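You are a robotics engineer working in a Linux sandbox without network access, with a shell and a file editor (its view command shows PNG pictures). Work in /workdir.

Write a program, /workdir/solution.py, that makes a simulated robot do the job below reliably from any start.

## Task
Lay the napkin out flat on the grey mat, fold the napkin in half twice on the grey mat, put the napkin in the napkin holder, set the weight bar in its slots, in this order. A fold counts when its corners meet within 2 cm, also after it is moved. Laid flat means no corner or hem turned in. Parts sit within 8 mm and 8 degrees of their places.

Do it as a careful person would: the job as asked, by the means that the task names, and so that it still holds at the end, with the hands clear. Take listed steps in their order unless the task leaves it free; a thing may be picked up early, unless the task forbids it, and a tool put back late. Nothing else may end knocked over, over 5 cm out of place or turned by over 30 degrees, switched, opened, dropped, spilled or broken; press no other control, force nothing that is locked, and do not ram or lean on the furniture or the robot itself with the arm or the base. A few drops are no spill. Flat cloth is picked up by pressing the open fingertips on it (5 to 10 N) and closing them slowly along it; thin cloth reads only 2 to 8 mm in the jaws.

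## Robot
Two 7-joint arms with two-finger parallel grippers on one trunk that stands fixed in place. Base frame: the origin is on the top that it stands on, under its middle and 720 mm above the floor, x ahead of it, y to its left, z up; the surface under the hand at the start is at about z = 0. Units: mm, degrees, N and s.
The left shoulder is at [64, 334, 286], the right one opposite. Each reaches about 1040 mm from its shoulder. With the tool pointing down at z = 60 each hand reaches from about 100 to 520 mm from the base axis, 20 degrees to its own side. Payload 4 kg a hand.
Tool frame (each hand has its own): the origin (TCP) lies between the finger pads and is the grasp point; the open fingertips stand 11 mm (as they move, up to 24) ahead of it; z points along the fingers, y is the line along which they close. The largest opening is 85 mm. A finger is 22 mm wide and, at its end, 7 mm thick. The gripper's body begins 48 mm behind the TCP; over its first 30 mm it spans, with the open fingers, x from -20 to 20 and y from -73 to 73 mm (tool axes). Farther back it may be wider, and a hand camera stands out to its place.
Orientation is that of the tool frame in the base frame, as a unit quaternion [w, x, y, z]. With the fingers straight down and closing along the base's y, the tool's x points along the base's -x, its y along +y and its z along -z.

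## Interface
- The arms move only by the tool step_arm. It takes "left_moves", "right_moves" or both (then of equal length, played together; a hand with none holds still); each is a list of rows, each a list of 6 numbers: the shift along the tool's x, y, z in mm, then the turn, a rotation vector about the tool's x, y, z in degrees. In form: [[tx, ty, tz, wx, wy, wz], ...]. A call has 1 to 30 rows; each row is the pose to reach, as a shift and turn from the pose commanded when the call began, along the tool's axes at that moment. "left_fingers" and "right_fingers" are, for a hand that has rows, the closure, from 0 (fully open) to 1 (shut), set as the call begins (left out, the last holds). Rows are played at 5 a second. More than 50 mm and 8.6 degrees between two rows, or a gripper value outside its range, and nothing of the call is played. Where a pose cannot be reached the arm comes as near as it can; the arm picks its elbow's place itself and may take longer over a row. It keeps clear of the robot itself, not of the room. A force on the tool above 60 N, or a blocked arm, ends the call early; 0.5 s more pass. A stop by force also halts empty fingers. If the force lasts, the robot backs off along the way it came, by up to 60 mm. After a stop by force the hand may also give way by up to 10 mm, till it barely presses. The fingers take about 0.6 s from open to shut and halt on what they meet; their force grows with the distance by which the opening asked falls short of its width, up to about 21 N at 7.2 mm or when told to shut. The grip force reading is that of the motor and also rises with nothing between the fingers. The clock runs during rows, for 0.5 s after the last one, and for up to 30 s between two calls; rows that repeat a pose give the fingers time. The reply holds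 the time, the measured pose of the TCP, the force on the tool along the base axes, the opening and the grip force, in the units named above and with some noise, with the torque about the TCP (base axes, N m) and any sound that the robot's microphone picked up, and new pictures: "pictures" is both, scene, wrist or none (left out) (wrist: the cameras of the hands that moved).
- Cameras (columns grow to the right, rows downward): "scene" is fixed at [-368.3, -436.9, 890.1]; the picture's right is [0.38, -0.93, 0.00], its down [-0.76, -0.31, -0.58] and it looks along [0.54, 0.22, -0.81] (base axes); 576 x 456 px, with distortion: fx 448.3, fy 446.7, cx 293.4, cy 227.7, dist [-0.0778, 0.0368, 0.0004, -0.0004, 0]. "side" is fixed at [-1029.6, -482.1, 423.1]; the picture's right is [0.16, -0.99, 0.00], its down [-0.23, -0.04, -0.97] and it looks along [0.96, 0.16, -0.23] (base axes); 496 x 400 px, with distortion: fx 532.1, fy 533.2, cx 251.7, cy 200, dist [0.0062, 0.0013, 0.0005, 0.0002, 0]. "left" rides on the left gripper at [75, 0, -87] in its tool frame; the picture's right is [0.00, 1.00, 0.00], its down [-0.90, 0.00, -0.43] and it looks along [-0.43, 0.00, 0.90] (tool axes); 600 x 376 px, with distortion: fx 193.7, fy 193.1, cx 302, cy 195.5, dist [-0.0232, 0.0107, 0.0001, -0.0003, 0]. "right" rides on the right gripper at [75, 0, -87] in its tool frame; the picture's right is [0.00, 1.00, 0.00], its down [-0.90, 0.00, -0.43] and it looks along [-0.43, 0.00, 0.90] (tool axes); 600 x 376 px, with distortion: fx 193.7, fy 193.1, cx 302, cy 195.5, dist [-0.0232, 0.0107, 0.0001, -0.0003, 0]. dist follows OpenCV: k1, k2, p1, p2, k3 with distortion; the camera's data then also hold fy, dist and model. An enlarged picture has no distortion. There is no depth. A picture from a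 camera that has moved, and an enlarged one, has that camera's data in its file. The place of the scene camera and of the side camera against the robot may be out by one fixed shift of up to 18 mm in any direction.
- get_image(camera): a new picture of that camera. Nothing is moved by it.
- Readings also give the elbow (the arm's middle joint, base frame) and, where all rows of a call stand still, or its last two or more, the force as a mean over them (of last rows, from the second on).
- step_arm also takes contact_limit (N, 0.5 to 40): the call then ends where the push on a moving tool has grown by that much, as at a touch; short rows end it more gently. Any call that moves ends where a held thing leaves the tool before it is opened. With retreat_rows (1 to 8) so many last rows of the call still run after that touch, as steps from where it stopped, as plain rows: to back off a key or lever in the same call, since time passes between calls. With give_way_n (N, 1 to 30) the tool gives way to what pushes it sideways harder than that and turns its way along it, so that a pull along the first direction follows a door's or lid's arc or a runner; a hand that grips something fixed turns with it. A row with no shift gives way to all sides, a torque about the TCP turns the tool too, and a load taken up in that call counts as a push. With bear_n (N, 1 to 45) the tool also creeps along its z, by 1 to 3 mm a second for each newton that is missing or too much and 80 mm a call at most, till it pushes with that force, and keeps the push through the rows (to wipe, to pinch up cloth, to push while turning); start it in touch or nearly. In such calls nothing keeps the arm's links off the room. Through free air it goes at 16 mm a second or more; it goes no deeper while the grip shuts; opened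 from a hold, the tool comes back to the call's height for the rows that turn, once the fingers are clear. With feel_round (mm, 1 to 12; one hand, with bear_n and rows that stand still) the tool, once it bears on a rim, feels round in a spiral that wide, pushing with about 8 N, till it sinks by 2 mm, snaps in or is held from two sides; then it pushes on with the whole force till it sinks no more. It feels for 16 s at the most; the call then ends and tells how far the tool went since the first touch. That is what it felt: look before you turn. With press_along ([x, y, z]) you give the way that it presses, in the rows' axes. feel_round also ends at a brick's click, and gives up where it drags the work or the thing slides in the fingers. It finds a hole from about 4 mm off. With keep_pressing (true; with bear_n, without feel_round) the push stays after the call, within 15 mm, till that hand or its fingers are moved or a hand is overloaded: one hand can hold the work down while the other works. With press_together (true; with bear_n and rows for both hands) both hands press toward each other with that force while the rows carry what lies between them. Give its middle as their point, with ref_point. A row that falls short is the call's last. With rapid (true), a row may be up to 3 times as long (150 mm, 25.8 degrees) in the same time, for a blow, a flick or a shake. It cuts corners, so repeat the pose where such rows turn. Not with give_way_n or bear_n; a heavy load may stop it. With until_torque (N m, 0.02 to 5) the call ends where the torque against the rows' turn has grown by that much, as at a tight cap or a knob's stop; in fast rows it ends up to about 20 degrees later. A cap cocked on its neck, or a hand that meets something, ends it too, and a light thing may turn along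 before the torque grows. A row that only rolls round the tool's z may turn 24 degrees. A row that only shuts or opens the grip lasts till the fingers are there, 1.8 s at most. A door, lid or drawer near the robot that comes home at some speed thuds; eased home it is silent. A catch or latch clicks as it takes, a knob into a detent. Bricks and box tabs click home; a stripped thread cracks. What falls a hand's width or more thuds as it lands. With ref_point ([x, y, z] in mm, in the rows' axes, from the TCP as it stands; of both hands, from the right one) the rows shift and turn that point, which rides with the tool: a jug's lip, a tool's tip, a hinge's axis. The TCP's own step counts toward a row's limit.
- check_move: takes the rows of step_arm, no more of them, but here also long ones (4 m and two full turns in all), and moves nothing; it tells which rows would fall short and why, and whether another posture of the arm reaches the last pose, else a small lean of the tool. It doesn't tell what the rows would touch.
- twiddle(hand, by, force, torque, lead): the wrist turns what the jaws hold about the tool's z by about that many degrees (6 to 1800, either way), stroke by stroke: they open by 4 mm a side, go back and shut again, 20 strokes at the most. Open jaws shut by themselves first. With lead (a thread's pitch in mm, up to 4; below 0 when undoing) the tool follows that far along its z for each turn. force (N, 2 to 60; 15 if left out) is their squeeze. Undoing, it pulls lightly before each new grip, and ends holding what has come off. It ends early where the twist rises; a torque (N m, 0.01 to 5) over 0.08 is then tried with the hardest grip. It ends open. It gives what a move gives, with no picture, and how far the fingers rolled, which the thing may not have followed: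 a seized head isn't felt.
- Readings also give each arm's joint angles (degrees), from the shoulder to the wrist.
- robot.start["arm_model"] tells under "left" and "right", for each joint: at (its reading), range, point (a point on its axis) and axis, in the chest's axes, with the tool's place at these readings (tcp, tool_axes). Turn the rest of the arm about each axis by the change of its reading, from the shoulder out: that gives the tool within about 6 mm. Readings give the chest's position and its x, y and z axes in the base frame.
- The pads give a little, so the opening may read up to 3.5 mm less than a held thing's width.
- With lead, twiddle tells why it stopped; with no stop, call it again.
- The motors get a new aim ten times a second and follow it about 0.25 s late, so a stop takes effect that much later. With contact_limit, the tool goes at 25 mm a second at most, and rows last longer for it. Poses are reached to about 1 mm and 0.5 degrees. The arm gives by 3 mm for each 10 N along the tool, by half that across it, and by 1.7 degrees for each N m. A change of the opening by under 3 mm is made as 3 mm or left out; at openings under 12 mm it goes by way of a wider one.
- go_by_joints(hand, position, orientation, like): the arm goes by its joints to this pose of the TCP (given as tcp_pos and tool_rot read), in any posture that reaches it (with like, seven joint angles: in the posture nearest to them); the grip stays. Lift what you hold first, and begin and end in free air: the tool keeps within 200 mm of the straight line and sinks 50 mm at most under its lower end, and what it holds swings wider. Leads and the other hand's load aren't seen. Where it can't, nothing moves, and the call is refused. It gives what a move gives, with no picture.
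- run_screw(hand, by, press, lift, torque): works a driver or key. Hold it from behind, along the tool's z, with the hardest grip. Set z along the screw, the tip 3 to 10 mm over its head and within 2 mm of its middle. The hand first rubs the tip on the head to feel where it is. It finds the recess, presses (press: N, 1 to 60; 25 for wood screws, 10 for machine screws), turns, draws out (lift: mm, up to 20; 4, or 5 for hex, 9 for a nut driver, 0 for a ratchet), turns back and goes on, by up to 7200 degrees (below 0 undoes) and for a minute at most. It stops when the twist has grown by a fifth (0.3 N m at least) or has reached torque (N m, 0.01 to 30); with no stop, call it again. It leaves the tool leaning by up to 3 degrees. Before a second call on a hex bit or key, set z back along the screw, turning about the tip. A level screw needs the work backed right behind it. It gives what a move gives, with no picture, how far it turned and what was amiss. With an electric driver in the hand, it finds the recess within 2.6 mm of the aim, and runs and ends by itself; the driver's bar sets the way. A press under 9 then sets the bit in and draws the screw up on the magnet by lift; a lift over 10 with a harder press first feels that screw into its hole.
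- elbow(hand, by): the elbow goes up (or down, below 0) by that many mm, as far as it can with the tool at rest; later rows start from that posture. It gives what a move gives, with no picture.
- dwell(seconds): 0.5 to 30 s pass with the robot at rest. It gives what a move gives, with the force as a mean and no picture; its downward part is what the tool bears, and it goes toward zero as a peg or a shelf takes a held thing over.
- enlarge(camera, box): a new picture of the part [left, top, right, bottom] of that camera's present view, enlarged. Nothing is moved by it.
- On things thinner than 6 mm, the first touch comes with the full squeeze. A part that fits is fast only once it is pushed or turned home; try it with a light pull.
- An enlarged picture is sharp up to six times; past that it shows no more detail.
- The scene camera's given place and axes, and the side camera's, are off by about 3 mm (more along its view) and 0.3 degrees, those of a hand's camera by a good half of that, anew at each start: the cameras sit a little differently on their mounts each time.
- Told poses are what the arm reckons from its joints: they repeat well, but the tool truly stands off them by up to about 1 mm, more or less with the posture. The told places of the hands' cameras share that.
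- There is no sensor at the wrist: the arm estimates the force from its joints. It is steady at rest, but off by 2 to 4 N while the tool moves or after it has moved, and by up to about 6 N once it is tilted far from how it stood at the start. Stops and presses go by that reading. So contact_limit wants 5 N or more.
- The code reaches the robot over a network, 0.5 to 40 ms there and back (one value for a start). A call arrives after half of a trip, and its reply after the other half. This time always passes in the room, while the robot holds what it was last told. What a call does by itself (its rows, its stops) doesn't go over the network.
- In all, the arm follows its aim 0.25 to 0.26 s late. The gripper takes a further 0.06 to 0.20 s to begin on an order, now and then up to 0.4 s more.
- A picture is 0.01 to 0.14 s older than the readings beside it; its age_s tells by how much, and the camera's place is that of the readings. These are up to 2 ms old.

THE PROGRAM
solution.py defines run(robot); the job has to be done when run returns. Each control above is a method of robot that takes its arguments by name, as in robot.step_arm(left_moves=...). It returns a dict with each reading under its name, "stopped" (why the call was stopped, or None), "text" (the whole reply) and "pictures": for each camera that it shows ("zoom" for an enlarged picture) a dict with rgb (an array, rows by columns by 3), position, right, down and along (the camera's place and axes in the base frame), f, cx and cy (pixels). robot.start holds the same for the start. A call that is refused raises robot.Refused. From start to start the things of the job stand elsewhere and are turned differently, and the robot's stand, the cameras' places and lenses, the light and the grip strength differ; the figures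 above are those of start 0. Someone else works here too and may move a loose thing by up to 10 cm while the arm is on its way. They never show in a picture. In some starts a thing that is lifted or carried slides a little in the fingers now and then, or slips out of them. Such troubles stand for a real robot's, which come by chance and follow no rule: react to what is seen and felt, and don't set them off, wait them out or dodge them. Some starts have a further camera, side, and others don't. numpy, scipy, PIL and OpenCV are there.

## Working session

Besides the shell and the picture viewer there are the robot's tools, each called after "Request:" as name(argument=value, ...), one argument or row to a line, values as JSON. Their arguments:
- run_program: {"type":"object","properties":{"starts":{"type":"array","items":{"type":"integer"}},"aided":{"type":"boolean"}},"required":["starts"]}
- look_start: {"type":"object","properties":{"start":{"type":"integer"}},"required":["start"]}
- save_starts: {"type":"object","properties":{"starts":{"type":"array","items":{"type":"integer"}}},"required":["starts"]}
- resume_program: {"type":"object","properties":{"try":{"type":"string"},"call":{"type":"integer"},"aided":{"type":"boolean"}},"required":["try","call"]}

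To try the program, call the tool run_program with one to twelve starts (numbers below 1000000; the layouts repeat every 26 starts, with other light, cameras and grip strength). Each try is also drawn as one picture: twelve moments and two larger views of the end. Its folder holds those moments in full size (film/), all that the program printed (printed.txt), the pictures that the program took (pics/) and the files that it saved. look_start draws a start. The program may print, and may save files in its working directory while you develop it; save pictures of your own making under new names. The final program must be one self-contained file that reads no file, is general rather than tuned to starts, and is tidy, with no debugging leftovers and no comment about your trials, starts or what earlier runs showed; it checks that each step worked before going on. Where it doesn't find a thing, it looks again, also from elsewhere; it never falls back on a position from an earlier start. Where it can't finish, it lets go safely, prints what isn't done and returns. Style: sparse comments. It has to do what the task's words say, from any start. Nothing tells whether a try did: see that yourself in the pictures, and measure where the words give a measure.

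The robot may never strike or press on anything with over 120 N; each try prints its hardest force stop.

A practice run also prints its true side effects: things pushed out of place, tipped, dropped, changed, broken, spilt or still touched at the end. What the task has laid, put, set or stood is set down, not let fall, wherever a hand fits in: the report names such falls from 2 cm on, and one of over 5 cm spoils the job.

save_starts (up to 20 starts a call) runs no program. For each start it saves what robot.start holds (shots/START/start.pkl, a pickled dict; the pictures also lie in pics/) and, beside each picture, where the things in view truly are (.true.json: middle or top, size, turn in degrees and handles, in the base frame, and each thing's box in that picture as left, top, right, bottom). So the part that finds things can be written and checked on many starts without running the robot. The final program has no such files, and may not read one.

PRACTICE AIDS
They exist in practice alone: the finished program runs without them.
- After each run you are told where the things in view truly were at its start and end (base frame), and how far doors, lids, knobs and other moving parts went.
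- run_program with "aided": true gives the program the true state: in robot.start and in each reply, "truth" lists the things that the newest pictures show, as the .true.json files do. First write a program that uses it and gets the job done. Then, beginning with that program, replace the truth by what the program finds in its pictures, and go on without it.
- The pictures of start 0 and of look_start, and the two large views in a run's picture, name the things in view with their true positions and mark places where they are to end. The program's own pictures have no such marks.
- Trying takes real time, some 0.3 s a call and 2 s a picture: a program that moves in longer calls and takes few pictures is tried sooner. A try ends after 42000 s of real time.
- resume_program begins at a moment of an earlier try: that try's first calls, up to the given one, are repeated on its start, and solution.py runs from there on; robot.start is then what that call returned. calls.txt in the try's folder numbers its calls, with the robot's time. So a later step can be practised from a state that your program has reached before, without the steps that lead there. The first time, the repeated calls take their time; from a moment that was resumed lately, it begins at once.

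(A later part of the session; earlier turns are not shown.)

```bash
cd /workdir && wc -l src/*.py && cat src/d_job.py
```

```text
  185 src/a_core.py
  298 src/b_see.py
  111 src/c_hands.py
  515 src/d_job.py
 1109 total
def trailing(way, start, back):
    """Poses along a way for a hand that draws the napkin: it turns as the napkin does and leans ahead of it."""
    axle, last = start + AXLE * back, start
    for p in way:
        for q in np.linspace(last, p[:2], 20):
            back = unit(axle - q)
            axle = q + AXLE * back
        last = p[:2]
        lean = Rotation.from_rotvec(25 * at(-left_of(back), 0), degrees=True).as_matrix()
        yield p, lean @ reachable('right', last - 140 * back, heading(back) + 90)


class Job:
    def __init__(self, robot):
        self.robot = robot
        self.hands = Hands(robot)
        self.cloth = self.plan = self.mat = self.holder = self.bar = None
        self.stripes = {}
        self.folds = 0
        self.parked = self.stowed = self.tidied = self.done = False
        self.from_far = self.drawn = False

    # Looking

    def look(self, place, R=slanted(), **options):
        self.hands.move({'right': [camera_pose(place, R)]}, pictures='wrist', **options)
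        return self.hands.now['pictures']['right']

    def clear_hands(self):
        """Raises both hands and takes the right one aside, into a posture from which it turns either way."""
        hands = self.hands
        hands.move({hand: [(at(hands.tip(hand), max(hands.tip(hand)[2], 130)), hands.pose(hand)[1])] for hand in HANDS}, opening=OPENING)
        if np.linalg.norm(hands.tip('left') - hands.tip('right')) < 260:
            hands.shift({'right': (50, -200, 60)})
        hands.swing('right', ((420, -520, 250), tool(90)), [-28, 20, 0, 90, 0, 70, -70])

    def survey(self):
        """Looks down on the napkin."""
        hands = self.hands
        self.clear_hands()
        hands.swing('left', camera_pose((380, -60, 520), tool(90, 270, 12)), [40, 15, 0, 70, 0, 90, 50])
        picture = self.robot.enlarge(camera='left', box=[110, 0, 490, 238])['pictures']['zoom']
        if self.mat is None:
            self.mat = locate(picture, MAT, 0, (60, -330), (320, -30), range(-6, 7, 2))[1]
        self.plan = Plan(picture, (-40, -440), (720, 240), 2.0)
        self.cloth = Cloth(self.plan, largest(self.plan.cloth()))
        return self.cloth

    def find_holder(self):
        low, high = (-20, -760), (330, -420)
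        for place in ((170, -570, 400), (120, -640, 450), (240, -520, 450)):
            score, centre, yaw = locate(self.look(place, opening=0), HOLDER, RIM, low, high, range(-20, 21, 2))
            if score > 0.3:
                self.holder = locate(self.look(at(centre, 300)), HOLDER, RIM, centre - 12, centre + 12, [yaw])[1:]
                return
        raise Failed('the napkin holder was not found')

    # Laying flat

    def draw_out(self):
        """Drags the far side away from the robot, which brings the near hem within reach and straightens it."""
        cloth, ends = self.cloth, {}
        for hand, side in zip(HANDS, (1, -1)):
            end = cloth.outline[np.argmax(cloth.outline @ (0.6 * cloth.far + 0.8 * side * left_of(cloth.far)))]
            ends[hand] = cloth.inside(end, 20)
        half = min(np.linalg.norm(ends['left'] - ends['right']) + 40, SIDE - 50) / 2
        goals = {hand: ((620, -30 + side * half), tool(0)) for hand, side in zip(HANDS, (1, -1))}
        if ends['left'][1] - ends['right'][1] < 175:
            del ends['left'], goals['left']
        self.hands.drag({hand: (p, reachable(hand, p, 0, free=True)) for hand, p in ends.items()}, goals)

    def take_corners(self, edge, guesses):
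        """At each corner one finger pins the cloth while the other pushes the hem up. Gives the hem's length."""
        hands, corners = self.hands, dict(guesses)

        def aim(lacking, attempt):
            bite, inset, tilt = BITE + 1 + attempt, INSET + 1.5 * attempt, 2 + 0.4 * attempt
            goals, ahead = {}, 3 - bite / 2
            hands.hover(edge.goals({hand: corners[hand] for hand in lacking}, ahead), bite + 6)
            for hand in lacking:
                corners[hand], *hems = hands.corner(hand, corners[hand], edge.out + edge.sides[hand])
                across = min(hems, key=lambda hem: abs(hem @ edge.out))
                turn = np.clip(heading((-across @ edge.sides[hand], across @ edge.out)), -15, 15)
                turn *= np.sign(left_of(edge.out) @ edge.sides[hand])
                out = direction(heading(edge.out) + turn)
                goals[hand] = (corners[hand] + ahead * out + inset * direction(heading(-edge.sides[hand]) + turn),
                               tool(edge.yaws[hand] + turn, heading(-out), tilt))
            return goals, bite + 6
        hands.gather(HANDS, aim)
        span = np.linalg.norm(hands.tip('left') - hands.tip('right'))
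        hands.carry({hand: [(hands.tip(hand) + at(-10 * edge.out, 40), tool(edge.yaws[hand]))] for hand in HANDS}, pace=20)
        return span + 2 * INSET

    def outer_corner(self, hand, edge, guess, level=1.5):
        """The corner of all layers together."""
        plan, outward = self.hands.plan(hand, guess, level), unit(edge.out + edge.sides[hand])
        points = plan.xy[plan.cloth() & (np.linalg.norm(plan.xy - guess, axis=-1) < 60)]
        if len(points) < 200:
            raise Unclear('a corner of the napkin is not where it was expected')
        return points[points @ outward > (points @ outward).max() - 1.5].mean(0) + 2 * outward

    def pinch_fold(self, hand, guess, inward, yaw, level):
        """Takes a fold from above, one finger outside it."""
        hands, bite, opening = self.hands, 22, 31
        plan = hands.plan(hand, guess, level)
        grip = plan.edge(plan.cloth(), guess + 15 * inward, -inward) + (bite - opening / 2) * inward
        hands.move({hand: [(at(grip, 35), tool(yaw))]}, opening=opening)
        hands.pinch({hand: (grip, tool(yaw, heading(inward), 3))}, opening)
        hands.check_grip([hand])
        return grip

    def take_short_hem(self, edge):
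        """Gets both ends of the strip's right hem between the pads. The hands raise it for one another."""
        hands, onward, far = self.hands, -edge.out, edge.sides['right']
        _, crease, corner, _ = self.cloth.square
        yaw = heading(onward)
        R = tool(yaw + 90, yaw, 47)

        def ramp(p, z, opening):
            return at(p, z + 6) + opening / 2 * R[:, 1] * np.sign(R[2, 1]), R
        hands.move({'left': [((330, -100, 120), tool(90))], 'right': [((420, -400, 150), tool(135))]}, opening=70)
        hands.move({'left': [(at(crease + 70 * onward + 6 * far, HOVER), tool(yaw))],
                    'right': [ramp(crease + 75 * far - 70 * onward, 30, 64)]}, pictures='wrist', opening=64)
        grip = self.pinch_fold('left', crease + 50 * onward, far, yaw, 5.0)
        start = grip + 30 * far + ((crease - grip) @ onward + DEPTH) * onward
        hands.carry({'left': [(at(grip, 30), tool(yaw)), (at(grip + 3 * far, 50), tool(yaw, yaw + 180, 18))]}, pace=15)
        hands.move({'right': [ramp(start - 52 * onward, 3, 64)]}, pace=25)
        hands.move({'right': [ramp(start - 7 * onward, 3, 64)]}, pace=15)
        hands.move({'right': [ramp(start + 27 * far, 2, 44)], 'left': [(at(grip, 28), tool(yaw, yaw + 180, 10))]},
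                   opening={'left': 0, 'right': 44}, pace=15)
        middle = start + 27 * far
        hands.move({'right': [ramp(middle, 3, 24)], 'left': [(at(grip - 4 * far, 12), tool(yaw))]}, opening={'left': 0, 'right': 24})
        hands.move({'right': [ramp(middle, 3, 0)]}, opening=0)
        hands.stay(['left'], 1, opening=40)
        hands.check_grip(['right'])

        post = middle - 49 * far + 32 * onward
        upright = tool(yaw - 90, yaw - 90, 8)
        hands.move({'left': [(at(grip, 70), tool(yaw)), (at(post + 40 * onward - 18 * far, 125), upright)]}, opening=64)
        hands.carry({'right': [(at(middle + 35 * onward, 60), tool(yaw + 90, yaw + 108, 22))]}, pace=20)
        hands.move({'left': [(at(post + 14 * onward - 28 * far, 92), upright), (at(post, 73), upright)]}, pace=25)
        self.note('around')
        hands.stay(['left'], 1, opening=0)
        hands.check_grip(['left'])
        self.note('taken')
        hands.carry({'left': [(at(post - 30 * onward - 10 * far, 18), tool(yaw - 90, yaw, 12))], 'right': [ramp(middle, 6, 0)]}, pace=15)
        hands.move({'right': [ramp(middle, 3, 14)]}, opening=14, pictures='wrist')
        end = edge.place('right', self.outer_corner('right', edge, corner, 3.0), -DEPTH, GRIP - 5)
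        hands.move({'right': [ramp(end, 2, 14)]}, pace=12)
        hands.move({'right': [ramp(end, 3, 0)]}, opening=0)
        self.note('held')
        hands.check_grip(HANDS)

    def note(self, tag):
        pass

    def pinch_side(self, far):
        """Takes the uppermost layer at both ends of a side, whatever its shape. Gives the hands' yaws."""
        hands, yaws = self.hands, {'left': 270, 'right': 90}
        ends = self.cloth.ends(far)

        def aim(lacking, attempt):
            places = {hand: self.cloth.inside(ends[hand], 26 + 5 * attempt) for hand in lacking}
            goals = {hand: (p, reachable(hand, p, yaws[hand])) for hand, p in places.items()}
            hands.hover(goals, 40 + 5 * attempt)
            return goals, 40 + 5 * attempt
        hands.move({'left': [((450, 120, 200), tool(180))]})
        hands.gather(HANDS, aim)
        return yaws

    def shake_out(self):
        """Hangs the napkin by one side and lays it down again. What hung lowest are true corners, to be taken next."""
        hands, cloth, far = self.hands, self.cloth, self.from_far
        yaws, span = dict.fromkeys(HANDS, 90), SIDE + 2 - 2 * INSET
        self.from_far = not far
        if not far and cloth.lengths[0] > 250 and abs(cloth.far[1]) < 0.4:
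            out = -unit(left_of(cloth.square[1] - cloth.square[0]))
            with suppress(Unclear):
                self.take_corners(Edge(out, -left_of(out), dict.fromkeys(HANDS, heading(-out) + 90)), dict(zip(HANDS, cloth.square[:2])))
        if not hands.holds('left'):
            yaws = self.pinch_side(far)
        edge = Edge(direction(0), direction(90), yaws)

        def route(span, *stations):
            hem = {hand: np.array([0, -45 if far else -90]) + side * (span / 2 + INSET) for hand, side in edge.sides.items()}
            return edge.route(hem, *stations)
        start = (hands.tip('left')[0] + hands.tip('right')[0]) / 2
        held = np.clip(np.linalg.norm(hands.tip('left') - hands.tip('right')), 120, span)
        hands.carry(route(held, (max(start - 60, 330), 190, 0), (270, 400, 15)) if far else
                    route(held, (min(start + 80, 560), 170, 0), (570, 400, -15)), pace=35)
        span = hands.stretch(span)
        hands.carry(route(span, (285, 330, 12), (350, 305, 0), (475, 160, -10), (590, 55, -18), (645, 39, -18)) if far else
                    route(span, (555, 330, -12), (490, 305, 0), (365, 160, 15), (240, 50, 27), (182, 39, 27)), pace=30)
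        hands.stay(HANDS, 1, opening=50)
        hands.shift({hand: (-30 if far else 30, 0, 60) for hand in HANDS})

    def lay_flat(self):
        ends = self.cloth.ends(self.from_far)
        if min(p[0] for p in ends.values()) < (290 if self.from_far else 230) and not self.drawn:
            self.drawn = True
            self.draw_out()
        else:
            self.drawn = False
            self.shake_out()

    def slide_home(self):
        """Draws the open napkin onto the mat, as near to the robot's feet as it fits."""
        cloth = self.cloth
        far, near_right = direction(-3), np.array([36.0, -277.0])
        targets = {'left': near_right + SIDE * left_of(far), 'right': near_right}
        tools = {'left': tool(0, 180, 25), 'right': tool(0, 222, 34)}
        starts, ends = {}, {}
        for hand, corner, side in (('left', 0, -1), ('right', 1, 1)):
            starts[hand] = cloth.square[corner] + 32 * cloth.far + 32 * side * left_of(cloth.far), tools[hand]
            ends[hand] = targets[hand] + 32 * far + 32 * side * left_of(far), tools[hand]
        self.hands.drag(starts, ends, pace=15)

    # Folding

    def skew(self):
        """Stretches one diagonal, so that the first fold falls with its upper layer a little to the left."""
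        hands, corners = self.hands, self.cloth.square
        excess = np.linalg.norm(corners[0] - corners[2]) - np.linalg.norm(corners[1] - corners[3])
        way = unit(corners[3] - corners[1])
        post, start = corners[1] + 22 * way, corners[3] - 22 * way
        pin = post, reachable('right', post, 0, free=True)
        hands.drag({'left': (start, tool(45)), 'right': pin},
                   {'left': (start + np.clip(20 + 0.64 * excess, 0, 30) * way, tool(45)), 'right': pin}, pace=4)

    def first_fold(self):
        """Hangs the napkin by its far corners, lays the near half down turned over and the far half on top of it."""
        hands, cloth = self.hands, self.cloth
        self.from_far = True
        for hand, corner, inward in (('left', 3, -left_of(cloth.far)), ('right', 2, left_of(cloth.far))):
            hem = self.plan.edge(self.plan.cloth(), cloth.square[corner] + 30 * (inward - cloth.far), -inward)
            self.stripes[hand] = self.plan.first_stripe(hem, inward)
        span = self.take_corners(Edge(cloth.far, left_of(cloth.far), dict.fromkeys(HANDS, heading(cloth.far) + 90)),
                                 {'left': cloth.square[3], 'right': cloth.square[2]})
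        half = np.clip(span + 3, SIDE, SIDE + 5) / 2
        edge = Edge(direction(0), direction(90), dict.fromkeys(HANDS, 90))
        hem = np.array([self.mat[0] + MAT.half[0] - 12, -107])
        corners = {hand: hem + side * half for hand, side in edge.sides.items()}
        hands.carry(edge.route(corners, (-8, 170, 0), (-8, 300, 0), (27, 372, 0)), pace=35)
        hands.carry(edge.route(corners, (2, 337, 0), (-58, 312, 0), (-148, 232, 12), (-238, 140, 24)), pace=28)
        hands.carry(edge.route(corners, (-178, 150, 12), (-118, 110, 0)), pace=28, pictures='wrist')
        for station, options in (((-78, 62, 0), {'pictures': 'wrist'}), (({'left': -41, 'right': -27}, 39, 0), {})):
            for hand in HANDS:
                with suppress(Failed):
                    corners[hand] = hands.corner(hand, corners[hand], edge.out + edge.sides[hand], 5.0)[0]
            middle = (corners['left'][1] + corners['right'][1]) / 2 + STAGGER
            aims = {hand: np.array([p[0], middle]) + half * edge.sides[hand] for hand, p in corners.items()}
            hands.carry(edge.route(aims, station), pace=22, **options)
        hands.stay(HANDS, 1, opening=50)
        hands.move({hand: [(at(p, 50), R)] for hand, (p, R) in edge.goals(aims, -22, 10).items()})
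        hands.stay(HANDS, 1, opening=0)
        hands.press(edge.goals(aims, -22, 10), 0, 6.0, 2.0)
        hands.rise(HANDS)
        hands.hover(edge.goals(corners, -15, {'left': -5, 'right': 65}), OPENING, 110)
        self.check_first_fold(edge, corners)
        self.folds = 1

    def upper_corner(self, plan, corner, along, across, side):
        """Where the top layer's corner is, by the stripes; None where they do not tell."""
        return self.stripes.get(side) and plan.top_corner(corner, along, across, self.stripes[side])

    def check_first_fold(self, edge, corners):
        for hand, corner in corners.items():
            upper = self.upper_corner(self.hands.plan(hand, corner, 3.0), corner, -edge.out, -edge.sides[hand], hand)
            if upper is not None:
                ahead, aside = upper - corner
                if np.hypot(ahead, aside) > 18 or aside < -8 or (hand == 'right' and ahead < 2):
                    raise Failed('the corners of the first fold do not meet')

    def second_fold(self):
        """Turns the right half of the strip over onto the left half, keeping it taut so that the fold forms in the middle."""
        hands = self.hands
        near_left, near_right, far_right, far_left = self.cloth.square
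        onward = unit(far_left + near_left - far_right - near_right)
        yaw = heading(onward)
        yaws = {'left': yaw - 90, 'right': yaw + 90}
        self.take_short_hem(Edge(-onward, left_of(onward), yaws))
        edge, reach = Edge(onward, left_of(onward), yaws), SIDE / 2 - HELD
        apart = -(hands.tip('left') - hands.tip('right'))[:2] @ edge.sides['right']

        def route(hinge, *stations):
            """A station is the angle through which the half has turned, and how far the left and the right hand lean."""
            hinges = {'left': hinge + apart * edge.sides['left'], 'right': hinge}
            return {hand: [(at(hinges[hand] - reach * direction(angle)[0] * onward, reach * direction(angle)[1]), tool(yaws[hand], yaw + 180, leans[i]))
                           for angle, *leans in stations] for i, hand in enumerate(HANDS)}
        hinge = hands.tip('right')[:2] + reach * onward
        hands.carry(route(hinge, (15, -12, -40), (35, -10, -25), (60, 0, -10), (85, 0, 0)), pace=28)
        hands.raise_elbows()
        hands.carry(route(hinge, (100, 5, 5)), pace=28, pictures='wrist')
        self.note('over')
        corner = self.outer_corner('right', edge, far_left - 12 * onward)
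        hinge = edge.place('right', corner, -SIDE / 2 - 8, GRIP + 5)
        landing = route(hinge, (130, 10, 20), (150, 10, 25), (165, 10, 30), (176, 10, 30))
        landing['left'][-1] = route(hinge, (171, 10, 30))['left'][0]
        hands.carry(landing, pace=22)
        self.note('placed')
        hands.shift({'left': (0, 0, 0), 'right': (0, 0, 7)}, opening={'left': 56, 'right': 24})
        hands.move({'right': [(at(edge.place('right', corner, ahead, GRIP + 5), z), tool(yaw + 90, yaw + 180, lean))
                              for ahead, z, lean in ((4, 17, 20), (9, 80, 0))]}, pace=15)
        hands.move({'right': [((470, -200, 170), tool(135))]})
        self.folds = 2
        self.note('released')

    # Putting away

    def put_away(self):
        """Takes the napkin by the middle of its last fold and trails it round to the holder and over its rim."""
        hands, cloth, bite, opening = self.hands, self.cloth, 22, 31
        self.find_holder()
        centre, yaw = self.holder
        inward = left_of(cloth.far)
        hands.move({'right': [((380, -400, 200), tool(90))]})
        hands.hover({'right': (cloth.centre - 80 * inward, tool(heading(inward) + 90))}, opening, 110)
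        plan = Plan(hands.now['pictures']['right'], cloth.centre - 170, cloth.centre + 170, 10.0, 1.0)
        grip = plan.edge(largest(plan.cloth()), cloth.centre, -inward, 10) + (bite - opening / 2) * inward
        hands.pinch({'right': (grip, tool(heading(inward) + 90, heading(inward), 3))}, opening)
        hands.check_grip(['right'])

        def station(x, y, z):
            return at(centre + x * direction(yaw) + y * direction(yaw + 90), z)
        swing = [station(300 - AXLE * direction(angle)[0], -AXLE * direction(angle)[1], 32) for angle in (90, 67, 45, 22, 0)]
        way = [at(grip - 8 * inward, 22), at(grip - 45 * inward, 32), station(280, 300, 32), station(300, 200, 32), *swing,
               station(140, 0, 65), station(60, 0, 70), station(20, 0, 40), station(-75, 0, 27)]
        hands.carry({'right': list(trailing(way, grip, inward))}, pace=30)
        hands.stay(['right'], 1, opening=38)
        self.stowed = True
        hands.rise(['right'], 110)

    def napkin_in_holder(self):
        centre, _ = self.holder
        picture = self.look(at(centre + [115, -20], 300), opening=0)
        self.plan = Plan(picture, centre - 170, centre + 170, 12.0, 1.0)
        return Cloth(self.plan, largest(self.plan.cloth() & closed(self.plan.red(), 12)))

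    def tidy(self):
        """Evens the napkin's corners again where carrying has drawn the top layer back."""
        for attempt in range(6):
            cloth = self.napkin_in_holder()
            corner, far, inward = cloth.square[2], cloth.far, left_of(cloth.far)
            upper = self.upper_corner(self.plan, corner - 12 * far, inward, -far, 'right')
            short = 0 if upper is None else (corner - upper) @ far
            if short < 8 or attempt == 5:
                break
            start = upper - 45 * far + 12 * inward
            R = reachable('right', start, heading(far) + 90)
            self.hands.drag({'right': (start, R)}, {'right': (start + (short - 2) * far, R)}, 5, 4.5 + 0.7 * attempt, 8.0)
        self.tidied = True

    # The weight bar

    def find_bar(self):
        """Its middle, its heading and the height of its foot: on the table, or else on the holder."""
        for place in ((430, -470, 400), (480, -330, 420), (330, -560, 450)):
            score, centre, along = locate(self.look(place, slanted(90), opening=0), BAR, 10, (170, -770), (715, -250), range(0, 180, 3))
            if self.stowed and (score < 0.5 or np.abs(centre - self.holder[0]).max() < 110):
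                found = self.bar_on_holder()
                if found is not None:
                    return *found, RIM
            elif score > 0.5:
                return centre, along, 0.0
        raise Unclear('the weight bar was not found')

    def bar_on_holder(self):
        """The place of its knob and the bar's heading, or None."""
        centre, yaw = self.holder
        picture = self.look(at(centre + [45, 0], 300), opening=0)
        score, knob, _ = locate(picture, KNOB, RIM + 32, centre - 85, centre + 85, [0])
        if score < 0.25:
            return None
        return knob, locate(picture, BAR, RIM + 10, knob - 20, knob + 20, yaw + np.arange(45, 136, 3))[2]

    def sight_bar(self, centre, yaw, height, reach):
        """Where the hand's newest picture shows the bar near a place, and the hand's yaw that goes with it."""
        score, centre, along = locate(self.hands.now['pictures']['right'], BAR, height + 10, centre - reach, centre + reach, yaw + np.arange(76, 105, 2))
        if score < 0.4:
            raise Unclear('the weight bar is not where it was expected')
        return centre, along - 90

    def take_bar(self):
        """Grips the knob, closing along the bar. Gives the bar's place, the hand's yaw and the height of the bar's foot."""
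        hands = self.hands
        centre, along, level = self.find_bar()
        yaw = wrap(along - 90, 110 if centre[0] > 500 else -25 if centre[0] > 400 else -90)
        if level == 0:
            hands.move({'right': [on_knob(centre + 20 * direction(yaw), yaw, 65)]}, opening=50, pictures='wrist')
            centre, yaw = self.sight_bar(centre, yaw, 0, 40)
        hands.move({'right': [on_knob(centre, yaw, 2 * level + 30)]}, opening=50)
        if not hands.move({'right': [on_knob(centre, yaw, 0)]}, pace=8, contact_limit=7.0):
            hands.shift({'right': (0, 0, 4)})
        hands.stay(['right'], 1, opening=0, pictures='wrist')
        self.check_bar()
        return centre, yaw, level

    def check_bar(self):
        if not 17 < self.hands.width('right') < 28:
            raise Failed('the weight bar is not in the fingers')

    def carry_bar(self, *stations, pace=28):
        self.hands.carry({'right': [on_knob(*station) for station in stations]}, pace=pace)
        self.check_bar()

    def lower_bar(self, place, yaw, height):
        """Goes down till the bar meets something; gives the height reached."""
        self.hands.move({'right': [on_knob(place, yaw, height)]}, pace=5, contact_limit=7.0)
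        return self.hands.tip('right')[2] - on_knob(place, yaw, 0)[0][2]

    def release_bar(self, place, yaw):
        self.check_bar()
        self.hands.stay(['right'], 1, opening=50)
        self.hands.move({'right': [on_knob(place, yaw, 110)]})

    def shift_bar(self, centre, yaw, level, place, aim):
        """Carries the gripped bar low over the table and lays it down; it is turned where there is room."""
        height, turning = POSTS + 16 if level else 18, np.array([470.0, place[1]])
        turn = [(turning, (yaw + aim) / 2, 18), (turning, aim, 18)] if abs(yaw - aim) > 45 else []
        over = [(centre + [170, 0], yaw, height)] if level else []
        self.carry_bar((centre, yaw, height), *over, *turn, (place, aim, 18))
        self.lower_bar(place, aim, -4)
        self.release_bar(place, aim)

    def park_bar(self):
        """Moves the bar to where neither the leaning hand nor the trailing napkin meets it."""
        self.shift_bar(*self.take_bar(), PARK, 180)
        self.parked = True

    def set_bar(self):
        """The bar is laid before the holder and gripped afresh there, for it may turn in the fingers on a long way."""
        self.clear_hands()
        self.find_holder()
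        slots, aim = self.holder
        across, stage = direction(aim), slots + 200 * direction(aim) - 25 * direction(aim + 90)
        centre, yaw, level = self.take_bar()
        if level or np.linalg.norm(centre - stage) > 40 or abs(yaw - aim) > 20:
            return self.shift_bar(centre, yaw, level, stage, aim)
        seen, seen_yaw = self.sight_bar(centre, yaw, 0, 8)
        slots, aim = slots + np.clip(centre - seen, (-8, -3), (8, 3)), aim + yaw - seen_yaw
        self.carry_bar((centre, yaw, 18), (slots + 160 * across, aim, RIM + 18), (slots + 70 * across, aim, POSTS + 16), (slots, aim, POSTS + 16))
        for aside in (0, 3, -3):
            place = slots + aside * left_of(across)
            self.carry_bar((place, aim, POSTS + 12))
            if self.lower_bar(place, aim, RIM - 6) < RIM + 5:
                self.release_bar(place, aim)
                return self.check_seat()
            self.hands.rise(['right'], on_knob(place, aim, POSTS + 12)[0][2])
        self.shift_bar(slots, aim, RIM, stage, aim)

    def check_seat(self):
        found, (centre, yaw) = self.bar_on_holder(), self.holder
        if found is None or np.linalg.norm(found[0] - centre) > 8 or abs(found[1] - 90 - yaw) > 7:
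            raise Failed('the weight bar is not in its slots')
        self.done = True

    # The order of things

    def spread(self, hand):
        """Lays out at length what hangs from one hand."""
        hands = self.hands
        other, side = ('right', 1) if hand == 'left' else ('left', -1)
        hands.stay([other], 1, opening=40)
        hands.move({other: [((450, -90 - 300 * side, 300), hands.pose(other)[1])]})
        R = hands.pose(hand)[1]
        hands.move({hand: [((340, -60 + 60 * side, max(hands.tip(hand)[2], 140)), R), ((470, -40 + 90 * side, 130), R), ((620, -30 + 140 * side, 45), R)]}, pace=30)
        self.from_far = True

    def let_go(self):
        """Sets down what is still held and takes the hands up."""
        hands = self.hands
        holding = [hand for hand in HANDS if hands.holds(hand)]
        if len(holding) == 1 and self.folds == 0 and hands.tip(holding[0])[2] > 90 and hands.width(holding[0]) < 10:
            self.spread(holding[0])
        if holding:
            hands.rise(holding, 30, contact_limit=8.0)
            hands.stay(holding, 1, opening=50)
        hands.move({hand: [(at(hands.tip(hand), max(hands.tip(hand)[2], 110)), hands.pose(hand)[1])] for hand in HANDS})

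    def next_step(self):
        if self.stowed:
            return self.set_bar() if self.tidied else self.tidy()
        cloth = self.survey()
        if not self.parked:
            self.park_bar()
        elif self.folds == 2 and cloth.packet():
            self.put_away()
        elif self.folds == 1 and cloth.strip():
            self.second_fold()
        elif not cloth.flat():
            self.folds = 0
            self.lay_flat()
        elif cloth.centre[0] > 280:
            self.skew()
            self.survey()
            self.slide_home()
        else:
            self.first_fold()


def run(robot):
    job = Job(robot)
    troubles = 0
    for _ in range(30):
        try:
            job.next_step()
        except (Failed, robot.Refused) as trouble:
            print(trouble)
            troubles += 1
            try:
                job.let_go()
            except (Failed, robot.Refused):
                pass
        if job.done or troubles > 5:
            return
```

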